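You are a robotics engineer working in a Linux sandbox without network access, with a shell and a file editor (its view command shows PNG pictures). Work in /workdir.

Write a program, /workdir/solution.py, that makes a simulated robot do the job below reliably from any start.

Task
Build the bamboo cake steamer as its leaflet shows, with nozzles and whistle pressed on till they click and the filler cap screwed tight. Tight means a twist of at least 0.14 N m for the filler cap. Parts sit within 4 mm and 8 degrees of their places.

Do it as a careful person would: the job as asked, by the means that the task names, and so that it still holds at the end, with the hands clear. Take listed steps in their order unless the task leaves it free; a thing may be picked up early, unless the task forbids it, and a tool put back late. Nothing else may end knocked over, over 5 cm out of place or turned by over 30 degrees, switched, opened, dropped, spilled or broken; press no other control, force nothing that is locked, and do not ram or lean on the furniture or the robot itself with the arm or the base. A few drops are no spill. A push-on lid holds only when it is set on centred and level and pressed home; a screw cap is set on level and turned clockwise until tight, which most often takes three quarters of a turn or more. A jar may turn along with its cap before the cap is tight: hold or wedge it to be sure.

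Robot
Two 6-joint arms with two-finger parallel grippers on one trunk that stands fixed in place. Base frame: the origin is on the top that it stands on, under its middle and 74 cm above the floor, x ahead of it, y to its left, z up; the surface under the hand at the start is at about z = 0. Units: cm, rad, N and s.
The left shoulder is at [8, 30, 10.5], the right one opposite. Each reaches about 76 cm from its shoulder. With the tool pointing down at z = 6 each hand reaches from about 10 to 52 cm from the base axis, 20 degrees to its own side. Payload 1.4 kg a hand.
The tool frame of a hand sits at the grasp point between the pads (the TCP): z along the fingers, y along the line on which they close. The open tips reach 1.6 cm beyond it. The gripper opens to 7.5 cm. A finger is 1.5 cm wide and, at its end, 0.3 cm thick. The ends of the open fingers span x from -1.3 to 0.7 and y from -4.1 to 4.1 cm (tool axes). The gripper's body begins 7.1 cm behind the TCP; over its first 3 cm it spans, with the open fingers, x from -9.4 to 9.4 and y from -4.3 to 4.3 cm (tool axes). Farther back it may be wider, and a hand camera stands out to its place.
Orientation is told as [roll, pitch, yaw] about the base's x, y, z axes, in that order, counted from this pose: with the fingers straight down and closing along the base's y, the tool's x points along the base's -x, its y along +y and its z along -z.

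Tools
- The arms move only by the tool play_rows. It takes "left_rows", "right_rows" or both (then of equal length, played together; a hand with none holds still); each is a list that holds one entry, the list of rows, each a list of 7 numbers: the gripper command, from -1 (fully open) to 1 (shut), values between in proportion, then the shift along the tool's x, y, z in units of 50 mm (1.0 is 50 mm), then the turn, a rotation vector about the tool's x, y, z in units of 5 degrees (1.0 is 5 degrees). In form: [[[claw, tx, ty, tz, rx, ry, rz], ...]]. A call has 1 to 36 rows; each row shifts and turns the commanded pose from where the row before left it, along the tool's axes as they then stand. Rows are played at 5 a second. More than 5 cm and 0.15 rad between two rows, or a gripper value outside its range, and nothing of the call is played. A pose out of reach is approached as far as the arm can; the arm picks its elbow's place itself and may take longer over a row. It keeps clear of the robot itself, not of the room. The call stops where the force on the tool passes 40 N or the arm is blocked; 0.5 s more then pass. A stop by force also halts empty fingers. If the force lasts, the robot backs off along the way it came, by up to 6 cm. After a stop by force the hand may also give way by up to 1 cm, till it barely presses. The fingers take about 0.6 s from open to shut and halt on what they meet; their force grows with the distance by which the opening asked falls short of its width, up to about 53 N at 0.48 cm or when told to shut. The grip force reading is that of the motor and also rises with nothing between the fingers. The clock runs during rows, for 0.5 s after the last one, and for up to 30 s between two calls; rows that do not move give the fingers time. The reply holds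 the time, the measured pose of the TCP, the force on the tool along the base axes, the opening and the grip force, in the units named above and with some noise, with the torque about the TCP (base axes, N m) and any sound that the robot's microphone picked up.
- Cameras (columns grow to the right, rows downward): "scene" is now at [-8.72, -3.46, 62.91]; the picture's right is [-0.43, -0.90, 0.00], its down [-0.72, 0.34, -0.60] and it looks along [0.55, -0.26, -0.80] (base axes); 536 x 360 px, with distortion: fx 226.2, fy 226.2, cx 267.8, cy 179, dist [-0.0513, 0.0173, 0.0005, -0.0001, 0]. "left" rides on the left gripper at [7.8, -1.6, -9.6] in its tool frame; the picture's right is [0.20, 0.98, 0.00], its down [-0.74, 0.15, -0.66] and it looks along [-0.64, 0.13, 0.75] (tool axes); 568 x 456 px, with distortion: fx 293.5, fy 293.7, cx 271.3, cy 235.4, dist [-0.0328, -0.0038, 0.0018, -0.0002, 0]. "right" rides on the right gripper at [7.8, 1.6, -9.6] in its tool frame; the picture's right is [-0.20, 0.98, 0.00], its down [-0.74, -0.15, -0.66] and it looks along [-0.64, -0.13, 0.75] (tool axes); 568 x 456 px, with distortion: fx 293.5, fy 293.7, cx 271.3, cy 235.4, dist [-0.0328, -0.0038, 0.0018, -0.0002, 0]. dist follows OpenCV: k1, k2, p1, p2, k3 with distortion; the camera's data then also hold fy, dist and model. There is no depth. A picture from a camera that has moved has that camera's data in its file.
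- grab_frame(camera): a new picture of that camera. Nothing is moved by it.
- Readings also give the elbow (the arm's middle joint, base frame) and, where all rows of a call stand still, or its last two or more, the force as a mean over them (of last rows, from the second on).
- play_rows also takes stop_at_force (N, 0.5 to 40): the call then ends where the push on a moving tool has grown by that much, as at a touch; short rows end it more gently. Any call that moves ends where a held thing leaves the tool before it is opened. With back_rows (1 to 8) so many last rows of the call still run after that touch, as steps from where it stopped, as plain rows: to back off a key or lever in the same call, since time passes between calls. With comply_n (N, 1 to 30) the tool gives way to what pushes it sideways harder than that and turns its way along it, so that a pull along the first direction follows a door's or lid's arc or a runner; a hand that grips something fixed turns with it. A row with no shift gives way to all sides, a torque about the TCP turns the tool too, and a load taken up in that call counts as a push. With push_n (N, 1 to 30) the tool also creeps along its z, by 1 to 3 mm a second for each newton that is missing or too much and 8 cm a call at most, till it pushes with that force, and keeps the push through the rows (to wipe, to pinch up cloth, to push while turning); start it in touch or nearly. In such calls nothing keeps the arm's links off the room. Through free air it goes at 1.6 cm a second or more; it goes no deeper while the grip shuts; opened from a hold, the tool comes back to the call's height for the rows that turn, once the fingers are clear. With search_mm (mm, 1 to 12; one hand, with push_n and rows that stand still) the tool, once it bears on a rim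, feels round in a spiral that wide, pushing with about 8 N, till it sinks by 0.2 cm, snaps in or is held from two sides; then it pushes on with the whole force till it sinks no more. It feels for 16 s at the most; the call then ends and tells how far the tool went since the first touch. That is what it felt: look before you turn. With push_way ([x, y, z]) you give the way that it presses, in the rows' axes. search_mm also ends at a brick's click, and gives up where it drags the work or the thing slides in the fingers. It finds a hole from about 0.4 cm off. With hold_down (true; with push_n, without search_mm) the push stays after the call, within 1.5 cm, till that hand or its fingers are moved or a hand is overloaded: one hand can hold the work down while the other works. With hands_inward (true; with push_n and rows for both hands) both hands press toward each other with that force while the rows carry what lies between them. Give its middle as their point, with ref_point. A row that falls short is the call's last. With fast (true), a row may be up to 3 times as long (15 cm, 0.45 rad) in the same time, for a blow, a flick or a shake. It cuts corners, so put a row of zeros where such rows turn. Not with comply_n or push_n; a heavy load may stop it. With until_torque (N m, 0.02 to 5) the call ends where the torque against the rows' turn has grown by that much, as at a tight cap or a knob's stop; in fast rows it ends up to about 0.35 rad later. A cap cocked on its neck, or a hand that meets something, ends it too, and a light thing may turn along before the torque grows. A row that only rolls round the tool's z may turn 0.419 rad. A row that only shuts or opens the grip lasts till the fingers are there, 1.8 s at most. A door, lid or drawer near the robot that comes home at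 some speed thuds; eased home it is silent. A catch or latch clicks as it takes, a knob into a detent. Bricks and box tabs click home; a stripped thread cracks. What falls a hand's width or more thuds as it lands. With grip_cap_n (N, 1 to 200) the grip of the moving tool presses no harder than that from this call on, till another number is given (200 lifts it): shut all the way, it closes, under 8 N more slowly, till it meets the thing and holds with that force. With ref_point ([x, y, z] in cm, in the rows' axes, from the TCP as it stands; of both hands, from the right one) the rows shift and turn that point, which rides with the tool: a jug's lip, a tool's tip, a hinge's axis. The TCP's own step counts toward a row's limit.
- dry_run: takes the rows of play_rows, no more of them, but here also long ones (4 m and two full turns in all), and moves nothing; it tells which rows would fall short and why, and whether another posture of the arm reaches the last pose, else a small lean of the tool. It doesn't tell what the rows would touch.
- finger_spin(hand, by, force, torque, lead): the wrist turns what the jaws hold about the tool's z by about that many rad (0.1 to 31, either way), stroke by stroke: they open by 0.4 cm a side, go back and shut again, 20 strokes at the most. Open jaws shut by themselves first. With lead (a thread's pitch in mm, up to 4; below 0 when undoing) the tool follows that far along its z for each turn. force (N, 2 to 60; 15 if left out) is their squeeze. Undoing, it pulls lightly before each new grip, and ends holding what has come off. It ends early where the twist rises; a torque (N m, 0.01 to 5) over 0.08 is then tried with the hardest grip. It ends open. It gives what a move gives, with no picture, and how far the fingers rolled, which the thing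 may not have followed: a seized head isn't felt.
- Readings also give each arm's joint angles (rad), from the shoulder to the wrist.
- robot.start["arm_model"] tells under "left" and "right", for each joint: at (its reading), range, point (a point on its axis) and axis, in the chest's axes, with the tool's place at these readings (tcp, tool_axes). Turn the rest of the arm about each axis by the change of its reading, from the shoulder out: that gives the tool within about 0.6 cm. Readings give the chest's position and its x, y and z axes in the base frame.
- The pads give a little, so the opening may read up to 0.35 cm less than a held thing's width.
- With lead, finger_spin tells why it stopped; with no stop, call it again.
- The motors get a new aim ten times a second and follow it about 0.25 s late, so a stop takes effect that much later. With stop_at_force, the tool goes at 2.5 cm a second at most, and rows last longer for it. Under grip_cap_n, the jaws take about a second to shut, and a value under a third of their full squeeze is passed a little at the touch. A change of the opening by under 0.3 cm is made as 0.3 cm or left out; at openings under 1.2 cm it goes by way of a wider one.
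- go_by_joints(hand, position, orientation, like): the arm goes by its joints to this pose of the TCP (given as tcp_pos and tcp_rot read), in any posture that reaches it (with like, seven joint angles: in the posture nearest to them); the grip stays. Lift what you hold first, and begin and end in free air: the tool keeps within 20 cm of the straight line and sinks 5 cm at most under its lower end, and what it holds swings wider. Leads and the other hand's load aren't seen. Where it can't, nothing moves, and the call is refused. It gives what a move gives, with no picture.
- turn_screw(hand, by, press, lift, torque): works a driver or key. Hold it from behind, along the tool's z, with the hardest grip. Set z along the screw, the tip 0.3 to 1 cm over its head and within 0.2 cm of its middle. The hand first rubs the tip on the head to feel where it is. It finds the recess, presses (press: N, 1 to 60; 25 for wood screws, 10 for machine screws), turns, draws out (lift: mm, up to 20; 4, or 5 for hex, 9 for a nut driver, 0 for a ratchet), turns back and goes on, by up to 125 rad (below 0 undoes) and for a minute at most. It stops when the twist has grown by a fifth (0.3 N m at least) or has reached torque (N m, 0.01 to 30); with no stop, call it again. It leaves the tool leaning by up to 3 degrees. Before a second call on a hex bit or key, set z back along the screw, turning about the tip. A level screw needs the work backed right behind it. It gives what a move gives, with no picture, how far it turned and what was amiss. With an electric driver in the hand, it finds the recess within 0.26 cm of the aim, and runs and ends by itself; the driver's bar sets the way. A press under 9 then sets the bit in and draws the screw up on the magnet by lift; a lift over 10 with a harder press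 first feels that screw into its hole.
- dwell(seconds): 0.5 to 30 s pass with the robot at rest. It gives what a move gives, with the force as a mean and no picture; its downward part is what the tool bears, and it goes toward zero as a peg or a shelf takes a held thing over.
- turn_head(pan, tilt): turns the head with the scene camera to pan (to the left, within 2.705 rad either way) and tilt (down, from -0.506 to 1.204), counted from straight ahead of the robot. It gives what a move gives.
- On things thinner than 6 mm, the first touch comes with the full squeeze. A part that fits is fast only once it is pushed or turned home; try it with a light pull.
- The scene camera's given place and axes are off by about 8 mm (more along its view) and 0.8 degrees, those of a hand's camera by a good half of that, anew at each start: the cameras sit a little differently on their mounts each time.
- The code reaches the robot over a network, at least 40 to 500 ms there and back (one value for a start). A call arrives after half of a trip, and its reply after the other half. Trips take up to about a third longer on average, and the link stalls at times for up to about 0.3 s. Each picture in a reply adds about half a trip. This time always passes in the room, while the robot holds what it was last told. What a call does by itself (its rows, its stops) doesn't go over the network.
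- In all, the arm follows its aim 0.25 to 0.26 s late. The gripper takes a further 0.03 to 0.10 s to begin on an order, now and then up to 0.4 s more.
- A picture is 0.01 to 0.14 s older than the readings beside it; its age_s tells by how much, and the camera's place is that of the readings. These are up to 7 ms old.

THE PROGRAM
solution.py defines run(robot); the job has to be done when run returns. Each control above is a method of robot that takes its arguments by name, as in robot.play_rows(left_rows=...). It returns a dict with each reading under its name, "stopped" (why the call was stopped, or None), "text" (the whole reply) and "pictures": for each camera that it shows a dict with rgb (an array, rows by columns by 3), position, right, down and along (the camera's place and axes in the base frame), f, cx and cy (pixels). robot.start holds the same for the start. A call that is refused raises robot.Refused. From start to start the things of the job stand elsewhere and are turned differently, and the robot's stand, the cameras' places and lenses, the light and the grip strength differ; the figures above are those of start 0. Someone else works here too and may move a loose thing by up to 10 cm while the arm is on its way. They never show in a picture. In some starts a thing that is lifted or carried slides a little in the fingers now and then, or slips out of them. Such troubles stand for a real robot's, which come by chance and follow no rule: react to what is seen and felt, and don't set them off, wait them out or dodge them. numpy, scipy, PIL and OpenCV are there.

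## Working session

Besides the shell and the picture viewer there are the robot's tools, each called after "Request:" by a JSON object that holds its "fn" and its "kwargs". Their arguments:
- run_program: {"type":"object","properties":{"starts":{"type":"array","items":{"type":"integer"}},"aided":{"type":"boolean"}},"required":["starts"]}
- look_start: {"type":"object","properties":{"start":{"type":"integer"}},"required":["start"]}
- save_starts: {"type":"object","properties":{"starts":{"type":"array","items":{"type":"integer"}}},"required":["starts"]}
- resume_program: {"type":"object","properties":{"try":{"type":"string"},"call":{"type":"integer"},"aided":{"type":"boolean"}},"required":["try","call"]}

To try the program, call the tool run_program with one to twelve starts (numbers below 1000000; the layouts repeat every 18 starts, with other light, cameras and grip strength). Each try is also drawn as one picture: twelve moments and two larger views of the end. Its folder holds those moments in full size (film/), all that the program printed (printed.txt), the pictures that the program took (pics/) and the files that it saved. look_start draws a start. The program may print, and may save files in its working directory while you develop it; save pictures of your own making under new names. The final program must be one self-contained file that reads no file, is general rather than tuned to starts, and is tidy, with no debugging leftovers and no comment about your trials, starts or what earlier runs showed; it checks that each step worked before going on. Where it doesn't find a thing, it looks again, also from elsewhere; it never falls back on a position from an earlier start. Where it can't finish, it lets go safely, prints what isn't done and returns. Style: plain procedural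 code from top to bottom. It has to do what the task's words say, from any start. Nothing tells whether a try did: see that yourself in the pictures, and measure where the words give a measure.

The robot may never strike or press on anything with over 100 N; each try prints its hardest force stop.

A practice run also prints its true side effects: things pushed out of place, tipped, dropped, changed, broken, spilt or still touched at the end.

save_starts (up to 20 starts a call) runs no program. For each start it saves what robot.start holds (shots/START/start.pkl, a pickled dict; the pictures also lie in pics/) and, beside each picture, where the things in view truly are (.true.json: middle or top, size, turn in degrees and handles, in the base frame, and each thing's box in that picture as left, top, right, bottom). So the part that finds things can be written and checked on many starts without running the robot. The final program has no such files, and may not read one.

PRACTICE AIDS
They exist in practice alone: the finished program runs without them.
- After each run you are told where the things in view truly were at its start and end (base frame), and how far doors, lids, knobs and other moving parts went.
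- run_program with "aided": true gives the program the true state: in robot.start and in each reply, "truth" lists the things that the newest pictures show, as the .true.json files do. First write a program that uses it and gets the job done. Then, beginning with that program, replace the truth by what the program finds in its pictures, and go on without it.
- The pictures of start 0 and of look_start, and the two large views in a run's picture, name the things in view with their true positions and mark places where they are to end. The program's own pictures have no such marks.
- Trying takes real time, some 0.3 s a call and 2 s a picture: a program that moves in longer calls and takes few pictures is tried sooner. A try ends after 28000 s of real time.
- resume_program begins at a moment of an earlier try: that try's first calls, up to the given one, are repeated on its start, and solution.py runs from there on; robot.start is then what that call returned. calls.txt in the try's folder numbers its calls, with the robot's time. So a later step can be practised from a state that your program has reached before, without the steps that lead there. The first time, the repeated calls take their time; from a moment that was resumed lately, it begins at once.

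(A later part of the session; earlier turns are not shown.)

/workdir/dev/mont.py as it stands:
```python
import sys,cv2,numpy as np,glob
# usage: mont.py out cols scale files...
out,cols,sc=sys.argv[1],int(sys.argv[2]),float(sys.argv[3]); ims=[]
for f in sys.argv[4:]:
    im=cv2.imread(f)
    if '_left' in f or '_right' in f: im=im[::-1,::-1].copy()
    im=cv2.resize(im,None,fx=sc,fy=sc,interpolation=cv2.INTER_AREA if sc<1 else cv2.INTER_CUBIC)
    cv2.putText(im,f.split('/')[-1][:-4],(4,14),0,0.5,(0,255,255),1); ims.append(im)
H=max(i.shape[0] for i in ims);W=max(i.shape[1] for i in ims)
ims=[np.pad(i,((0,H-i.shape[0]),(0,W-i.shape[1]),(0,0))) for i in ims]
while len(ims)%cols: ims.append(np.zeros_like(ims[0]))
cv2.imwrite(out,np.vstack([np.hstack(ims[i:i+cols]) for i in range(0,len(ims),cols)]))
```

View /workdir/v/a.png

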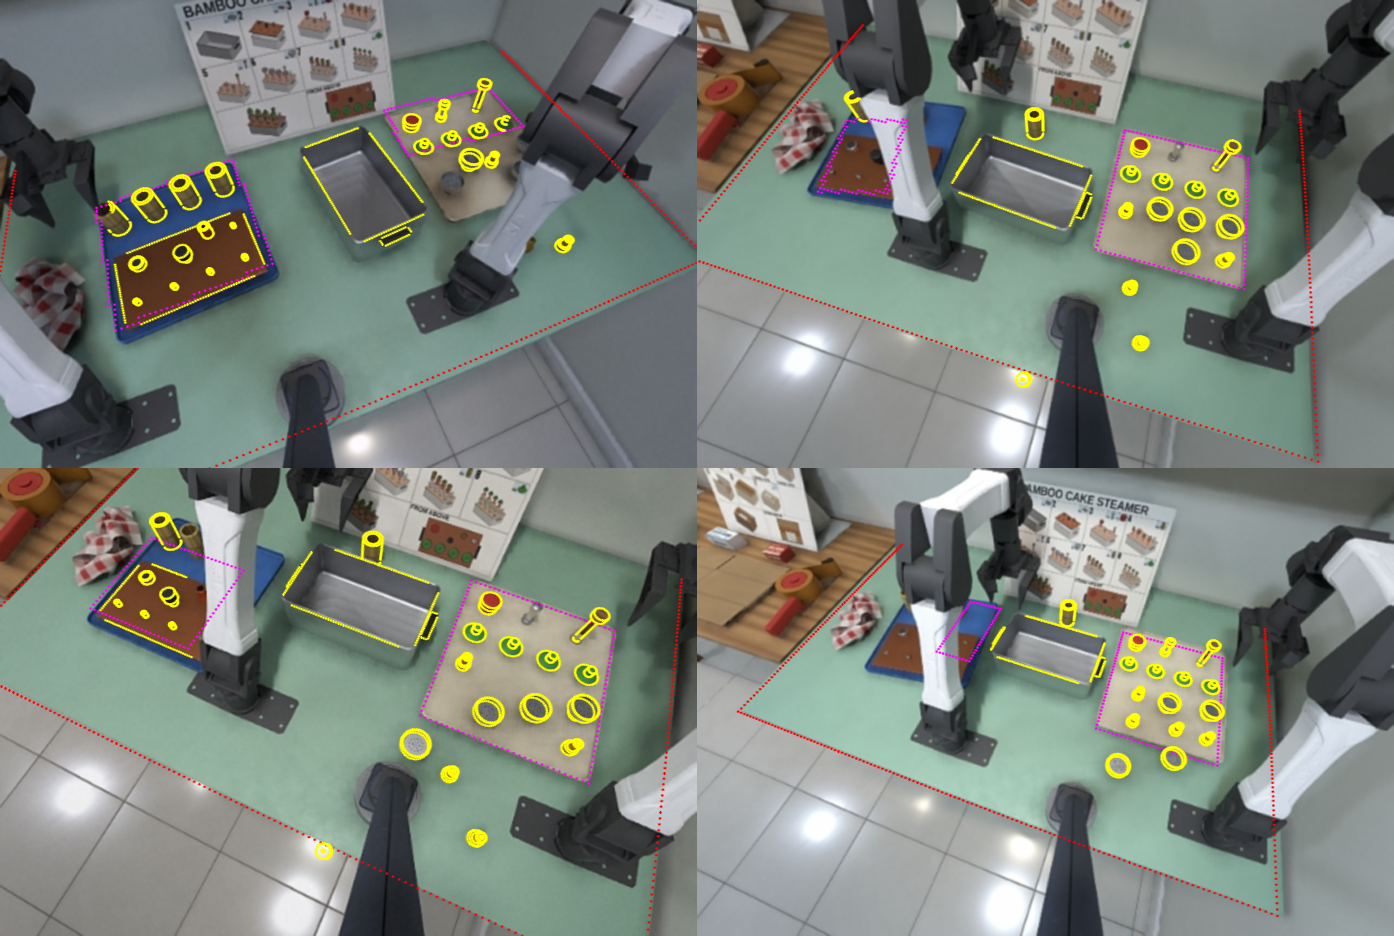

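```bash
cd /workdir && python3 dev/mont.py v/a.png 3 0.9 $(for s in 27 23 32 34 19 18; do ls runs/014_start$s/pics/*scene.png | sed -n 2p; done); cat > /tmp/q.py <<'E'
import sys; sys.path.insert(0,'/workdir/dev')
from lib import *
for d in sorted(_g.glob('/workdir/runs/014*'))+sorted(_g.glob('/workdir/shots/*')):
    im=cv2.imread(sorted(_g.glob(d+'/pics/*scene.png'))[0])[...,::-1].astype(np.float32); im=cv2.GaussianBlur(im,(0,0),.6)
    l=np.log(im+4); t=(l[...,::2]-l[...,1:2]).reshape(-1,2)
    H,ex,ey=np.histogram2d(*t.T,bins=60,range=[[-.4,.2],[-.3,.3]]); H=cv2.GaussianBlur(H,(0,0),1.2)
    pk=np.argwhere((H==cv2.dilate(H,np.ones((7,7))))&(H>150)); pk=sorted(pk,key=lambda p:-H[tuple(p)])
    print(d[-11:],[('%.2f %.2f %d'%(ex[a]+.005,ey[b]+.005,H[a,b])) for a,b in pk])
E
python3 /tmp/q.py
```

```text
Traceback (most recent call last):
  File "/tmp/q.py", line 3, in <module>
    for d in sorted(_g.glob('/workdir/runs/014*'))+sorted(_g.glob('/workdir/shots/*')):
                    ^^
NameError: name '_g' is not defined
```

View /workdir/v/a.png

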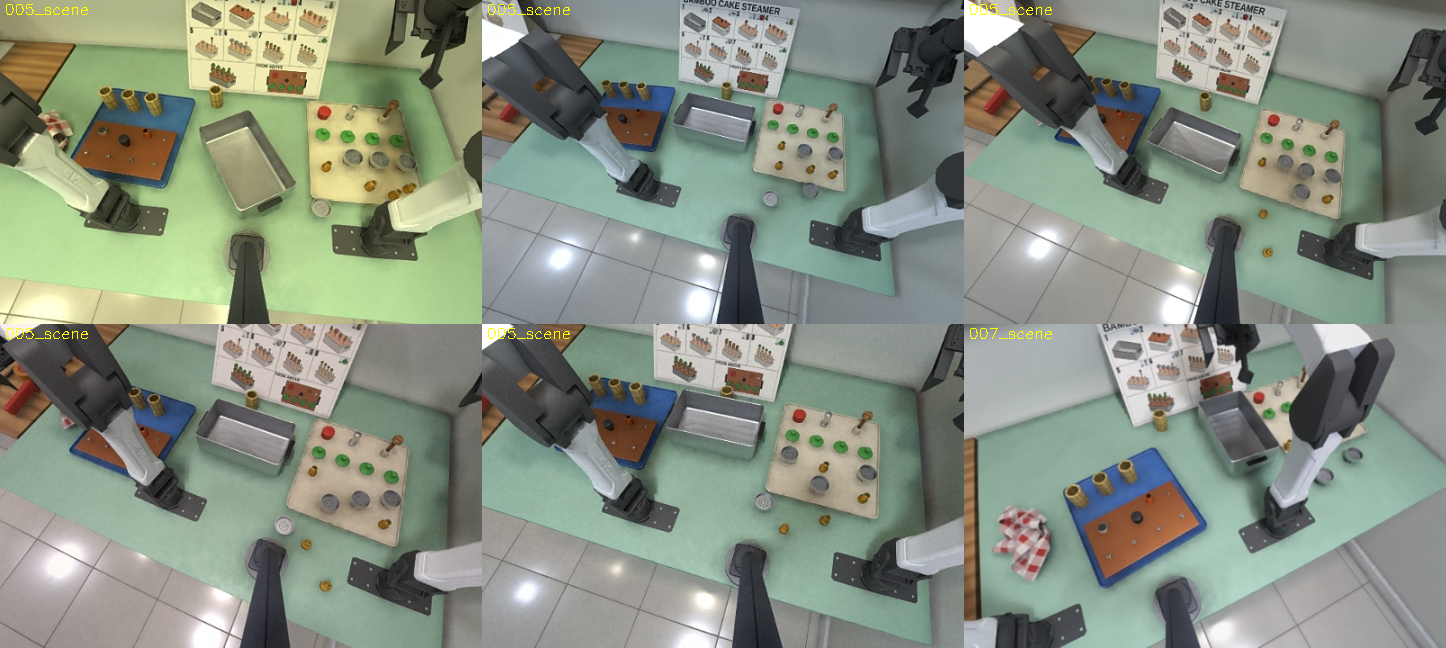

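Request:
{"fn": "save_starts", "kwargs": {"starts": [27,36,37,38,39,40,41,42,43,44,45,46,47,48,49,50,51,52,53,54]}}

```text
shots/27: start.pkl, pics/000_scene.true.json, pics/000_right.true.json, pics/000_left.true.json
shots/36: start.pkl, pics/000_scene.true.json, pics/000_right.true.json, pics/000_left.true.json
shots/37: start.pkl, pics/000_scene.true.json, pics/000_right.true.json, pics/000_left.true.json
shots/38: start.pkl, pics/000_scene.true.json, pics/000_right.true.json, pics/000_left.true.json
shots/39: start.pkl, pics/000_scene.true.json, pics/000_right.true.json, pics/000_left.true.json
shots/40: start.pkl, pics/000_scene.true.json, pics/000_right.true.json, pics/000_left.true.json
shots/41: start.pkl, pics/000_scene.true.json, pics/000_right.true.json, pics/000_left.true.json
shots/42: start.pkl, pics/000_scene.true.json, pics/000_right.true.json, pics/000_left.true.json
shots/43: start.pkl, pics/000_scene.true.json, pics/000_right.true.json, pics/000_left.true.json
shots/44: start.pkl, pics/000_scene.true.json, pics/000_right.true.json, pics/000_left.true.json
shots/45: start.pkl, pics/000_scene.true.json, pics/000_right.true.json, pics/000_left.true.json
shots/46: start.pkl, pics/000_scene.true.json, pics/000_right.true.json, pics/000_left.true.json
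shots/47: start.pkl, pics/000_scene.true.json, pics/000_right.true.json, pics/000_left.true.json
shots/48: start.pkl, pics/000_scene.true.json, pics/000_right.true.json, pics/000_left.true.json
shots/49: start.pkl, pics/000_scene.true.json, pics/000_right.true.json, pics/000_left.true.json
shots/50: start.pkl, pics/000_scene.true.json, pics/000_right.true.json, pics/000_left.true.json
shots/51: start.pkl, pics/000_scene.true.json, pics/000_right.true.json, pics/000_left.true.json
shots/52: start.pkl, pics/000_scene.true.json, pics/000_right.true.json, pics/000_left.true.json
shots/53: start.pkl, pics/000_scene.true.json, pics/000_right.true.json, pics/000_left.true.json
shots/54: start.pkl, pics/000_scene.true.json, pics/000_right.true.json, pics/000_left.true.json
```

Request:
{"fn": "save_starts", "kwargs": {"starts": [1000,1001,1002,1003,1004,1005,1006,1007,1008,1009,1010,1011,1012,1013,1014,1015,1016,1017,1018,1019]}}

```text
shots/1000: start.pkl, pics/000_scene.true.json, pics/000_right.true.json, pics/000_left.true.json
shots/1001: start.pkl, pics/000_scene.true.json, pics/000_right.true.json, pics/000_left.true.json
shots/1002: start.pkl, pics/000_scene.true.json, pics/000_right.true.json, pics/000_left.true.json
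shots/1003: start.pkl, pics/000_scene.true.json, pics/000_right.true.json, pics/000_left.true.json
shots/1004: start.pkl, pics/000_scene.true.json, pics/000_right.true.json, pics/000_left.true.json
shots/1005: start.pkl, pics/000_scene.true.json, pics/000_right.true.json, pics/000_left.true.json
shots/1006: start.pkl, pics/000_scene.true.json, pics/000_right.true.json, pics/000_left.true.json
shots/1007: start.pkl, pics/000_scene.true.json, pics/000_right.true.json, pics/000_left.true.json
shots/1008: start.pkl, pics/000_scene.true.json, pics/000_right.true.json, pics/000_left.true.json
shots/1009: start.pkl, pics/000_scene.true.json, pics/000_right.true.json, pics/000_left.true.json
shots/1010: start.pkl, pics/000_scene.true.json, pics/000_right.true.json, pics/000_left.true.json
shots/1011: start.pkl, pics/000_scene.true.json, pics/000_right.true.json, pics/000_left.true.json
shots/1012: start.pkl, pics/000_scene.true.json, pics/000_right.true.json, pics/000_left.true.json
shots/1013: start.pkl, pics/000_scene.true.json, pics/000_right.true.json, pics/000_left.true.json
shots/1014: start.pkl, pics/000_scene.true.json, pics/000_right.true.json, pics/000_left.true.json
shots/1015: start.pkl, pics/000_scene.true.json, pics/000_right.true.json, pics/000_left.true.json
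shots/1016: start.pkl, pics/000_scene.true.json, pics/000_right.true.json, pics/000_left.true.json
shots/1017: start.pkl, pics/000_scene.true.json, pics/000_right.true.json, pics/000_left.true.json
shots/1018: start.pkl, pics/000_scene.true.json, pics/000_right.true.json, pics/000_left.true.json
shots/1019: start.pkl, pics/000_scene.true.json, pics/000_right.true.json, pics/000_left.true.json
```

```bash
cd /workdir && for s in 23 32 34; do echo "## $s"; awk '/#12 /,/#28 /' runs/014_start$s/out.txt | sed -E "s/ +/ /g; s/M \[[^]]*\] o.*g [0-9.]+//; s/ [-0-9.]+ y[-0-9]+ l0.0//g; s/lost:.*//; s/trail.*tool/tool/; s/z\[0.0, 8.0.*//" | cut -c1-170 | paste -sd' ' | sed 's/ #/\n#/g' | head -17; done
```

```text
## 23
#12 LOOK left boi0:86/5 tub17:70/5 noz11:55/1   truth boi0 d[-0.17 -0.13 -0.02] 
#13 t32 play l n3 [31.69, 19.6, 17.06] F [1.2, -0.5, -0.3]    tool (31.14 19.58 17.19 y-47 l165.1) 
#14 LOOK left boi0:89/1 tub17:68/1 noz11:54/0   truth boi0 d[-0.19 -0.14 -0.02] 
#15 t38 play l n24 [11.57, 63.79, 27.51] F [0.5, -0.2, 0.0]    tool (12.23 63.67 27.04 y80 l144.7) 
#16 t42 play r n17 [31.86, 9.54, 16.16] F [0.0, 1.1, -0.4]    tool (31.86 9.54 16.16 y59 l154.9) 
#17 LOOK right boi0:85/29 cap2:6/1 cap2:16/5 tub17:-4/6 tub17:7/5   truth boi0 d[-0.43 0.01 -0.02] 
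#18 t46 play r n11 [32.85, 13.97, 10.14] F [1.3, 1.0, 0.6]    tool (33.31 10.33 16.89 y97 l154.7) 
#19 LOOK right boi0:72/10 tub17:0/7 tub17:10/11   truth boi0 d[-0.46 0.11 -0.02] 
#20 t49 play r n13 [40.68, -12.89, 9.2] F [1.5, 10.2, 7.6]    tool (39.68 -15.56 13.81 y63 l156.6) 
#21 t53 play r n15 [43.45, -28.99, 26.0] F [-0.2, -0.2, -0.8]    tool (40.86 -31.01 29.61 y0 l145.0) 
#22 LOOK scene boi0:-2/2 dec1:59/0 cup8:69/3 cup20:48/0 cup12:11/7 cup16:-13/1 sto18:-5/0 sto14:-2/0 sto6:-11/2 sto10:-5/0 cap2:0/0 tub17:72/1 tub9:77/0 tub5:81/0 tub13:7  truth boi0 d[-0.59 -0.09 0. ] 
#23 t57 play l n11 [21.78, 47.48, 13.76] F [-0.6, 0.2, 0.5]    tool (21.83 47.27 13.73 y43 l165.0) 
#24 LOOK left dec1:72/0 tub9:86/0 tub13:79/0   truth boi0 d[-0.58 -0.09 0. ] 
#25 t60 play l n10 [22.6, 45.76, 13.61] F [1.0, 0.9, 0.5]    tool (22.67 45.59 13.60 y81 l164.8) 
#26 LOOK left dec1:70/1 tub9:90/1 tub5:89/0 tub13:72/0   truth boi0 d[-0.58 -0.09 0. ] 
#27 t65 play l n19 [33.05, 3.39, 16.81] F [-0.5, -0.6, 0.0]    tool (32.09 3.67 16.91 y-7 l164.9) 
#28 LOOK left boi0:85/1 sto6:-5/2 sto6:-9/5 whi4:13/7 whi4:17/5 
## 32
#12 t36 play l n3 [23.06, 21.99, 16.45] F [0.3, 0.7, 1.1]    tool (22.12 21.88 17.33 y-72 l165.5) 
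#13 LOOK left boi0:88/3 tub5:85/5 ?dec1:0 ?tub17:25   truth boi0 d[ 0.18 0.82 -0. ] 
#14 t43 play l n27 [12.48, 62.99, 26.02] F [-0.2, -0.8, 0.7]    tool (11.20 63.44 27.20 y80 l145.2) 
#15 t48 play r n19 [22.87, 11.29, 16.28] F [-0.6, -1.3, -0.6]    tool (22.87 11.29 16.28 y70 l154.8) 
#16 LOOK right boi0:87/20 tub5:0/5 tub5:12/9 ?dec1:0 ?tub17:0   truth boi0 d[ 0.17 0.91 -0. ] 
#17 t51 play r n10 [25.01, 13.34, 7.95] F [-1.2, -0.6, 0.1]    tool (24.32 12.26 16.97 y107 l154.6) 
#18 LOOK right boi0:64/10 tub5:7/0 tub5:14/6 ?dec1:0 ?tub17:24   truth boi0 d[ 0.21 0.93 -0. ] 
#19 t56 play r n14 [36.01, -10.19, 7.94] F [-3.7, 19.9, 7.6]    tool (35.49 -10.59 14.68 y75 l147.6) 
#20 t60 play r n18 [42.06, -29.96, 23.89] F [-0.5, -0.2, -1.6]    tool (39.40 -30.50 30.08 y0 l144.7) 
#21 LOOK scene boi0:6/1 cup12:3/1 cup20:5/4 cup16:28/8 cup8:29/2 sto18:0/1 sto14:-1/0 sto10:27/6 sto6:26/2 cap2:5/0 tub5:-3/0 tub13:78/0 tub9:83/0 noz7:67/0 noz15:56/0 no  truth boi0 d[-0.08 0.83 -0. ] 
#22 LOOK scene boi0:81/0 cup12:4/2 cup20:5/2 cup16:27/7 cup8:32/6 sto10:26/6 sto6:24/3 tub5:-4/1 tub17:73/0 tub13:78/0 tub9:83/0 noz7:67/0 noz15:57/0 noz11:3/0 rod3:-3/0   truth boi0 d[-0.01 0.8 -0. ] 
#23 t66 play r n14 [27.19, -0.04, 22.45] F [-0.4, -1.0, 0.1]    tool (25.46 -2.39 29.10 y55 l144.8) 
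#24 LOOK scene boi0:70/3 cup12:1/0 cup20:24/3 cup16:35/6 cup8:64/56 sto10:13/7 sto6:18/2 tub5:-2/1 tub17:72/0 tub13:78/0 tub9:83/0 noz7:66/0 noz15:56/0 noz11:-6/0 whi4:3/  truth boi0 d[ 0.11 0.75 -0. ] 
#25 t71 play r n14 [42.46, -29.72, 22.67] F [-1.4, 0.3, -0.8]    tool (40.02 -30.29 28.96 y-0 l144.9) 
#26 t77 play l n27 [33.08, 4.48, 15.54] F [0.5, -0.8, 0.5]    tool (32.99 4.52 16.95 y-3 l164.9) 
#27 LOOK left boi0:87/9 sto10:14/9 sto10:52/4 tub5:20/21 tub5:21/2 tub17:72/1 rod3:3/5 rod3:7/12 whi4:22/0 whi4:21/0 ?dec1:0   truth boi0 d[ 0.35 0.52 -0. ] 
#28 t82 play l n16 [37.39, 5.29, 17.01] F [-0.1, 1.2, 0.1]  
## 34
#12 t34 play l n3 [27.8, 20.44, 17.63] F [0.2, 0.0, 0.5]    tool (27.30 21.13 17.36 y-47 l165.0) 
#13 LOOK left boi0:85/2 tub9:80/1 noz11:44/0 ?dec1:0 ?tub13:0   truth boi0 d[-0.26 0.09 -0.02] 
#14 t40 play l n24 [12.46, 63.95, 28.15] F [-0.5, -1.0, -0.7]    tool (11.82 63.33 27.43 y80 l145.1) 
#15 t44 play r n18 [28.6, 11.22, 16.21] F [-1.1, -1.3, -1.0]    tool (28.60 11.22 16.21 y63 l155.0) 
#16 LOOK right boi0:89/29 tub9:6/0 tub9:10/3 ?dec1:0 ?tub13:0   truth boi0 d[-0.54 0.2 -0.02] 
#17 t48 play r n11 [30.08, 14.71, 10.06] F [-0.1, -1.2, 0.0]    tool (29.91 12.08 17.06 y101 l154.7) 
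#18 LOOK right boi0:72/9 tub9:7/1 tub9:13/9 ?dec1:0 ?tub13:0   truth boi0 d[-0.59 0.17 -0.02] 
#19 t52 play r n14 [34.02, -17.34, 9.18] F [0.0, 0.4, 0.4]    tool (33.01 -18.65 12.92 y68 l164.9) 
#20 LOOK right cup20:64/6 sto14:-2/2 sto14:43/20 cup16:33/3 cup16:48/1 sto10:-2/3 sto10:37/6 sto18:-1/4 sto18:51/12 cap2:30/8 cap2:30/1 rod3:12/13 rod3:25/8 noz11:11/13 n  truth boi0 d[-0.79 0.98 -0.02] 
#21 t57 play r n13 [32.13, -16.37, 10.01] F [0.0, -0.2, -0.2]    tool (31.10 -17.69 12.67 y11 l164.7) 
#22 LOOK right cup12:-1/4 cup12:45/9 sto6:-1/5 sto6:27/10 sto14:16/4 sto14:36/7 sto10:7/5 sto10:34/7 sto18:44/8 cap2:31/11 cap2:51/16 noz11:18/4 noz11:45/9 whi4:4/13 whi4  truth boi0 d[-0.79 0.83 -0.02] 
#23 t59 play r n3 [32.13, -16.35, 10.01] F [0.7, 0.2, 0.1]    tool (30.86 -17.69 12.32 y11 l165.3) 
#24 LOOK right cup12:47/0 sto6:-3/2 sto6:29/8 sto14:8/17 sto14:37/7 sto10:32/19 sto10:34/15 sto18:48/2 cap2:28/6 cap2:63/17 rod3:14/12 rod3:22/9 noz11:50/2 whi4:9/9 whi4:  truth boi0 d[-0.72 0.74 -0.02]  HUNT dec1 
#25 t63 play r n11 [43.04, -30.28, 27.75] F [0.1, 0.4, -0.5]    tool (41.48 -30.26 29.09 y-0 l144.4)  
#26 LOOK scene boi0:79/49 cup8:73/0 cup16:69/0 cup20:62/0 cup12:45/18 sto18:60/43 cap2:82/29 tub9:68/0 tub5:82/0 noz15:61/0 noz7:64/0 noz11:59/16 noz19:59/0 rod3:62/0 wh  truth boi0 d[-0.63 0.59 -0.01]  
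#27 t68 play r n18 [40.97, 3.55, 11.17] F [0.7, 1.1, 2.7]  stopped in row 16 (right hand): the force on the tool passed its limit at 40 N (the readings are from after th  tool (40.07 1.26 16.53 y82 l153.3)   SETBACK the arm was stopped on its way
#28 t72 play r n17 [43.14, -30.48, 28.28] F [0.3, -0.6, 0.2]  {'stops so far': '1, the hardest at 40 N'}
```

```bash
cd /workdir && ls && wc -l src/*.py dev/*.py
```

```text
build.sh
dev
pics
runs
shots
solution.py
src
start0
tr.py
v
   149 src/a_geometry.py
   170 src/b_shapes.py
   151 src/c_estimate.py
   253 src/d_vision.py
   219 src/e_search.py
   229 src/f_motion.py
   264 src/g_handling.py
   207 src/h_job.py
   115 dev/ba.py
    37 dev/base0.py
    43 dev/e1.py
    44 dev/e2.py
    40 dev/e3.py
    12 dev/ed.py
    43 dev/fake.py
    53 dev/lib.py
    12 dev/mont.py
    22 dev/ov.py
    21 dev/t1.py
     9 dev/t10.py
     8 dev/t2.py
    32 dev/t3.py
    52 dev/t4.py
    24 dev/t5.py
    31 dev/t6.py
    25 dev/t7.py
    14 dev/t8.py
    16 dev/t9.py
    91 dev/trace.py
    79 dev/vis0.py
    16 dev/ws.py
     4 dev/x1.py
    18 dev/x2.py
  2503 total
```

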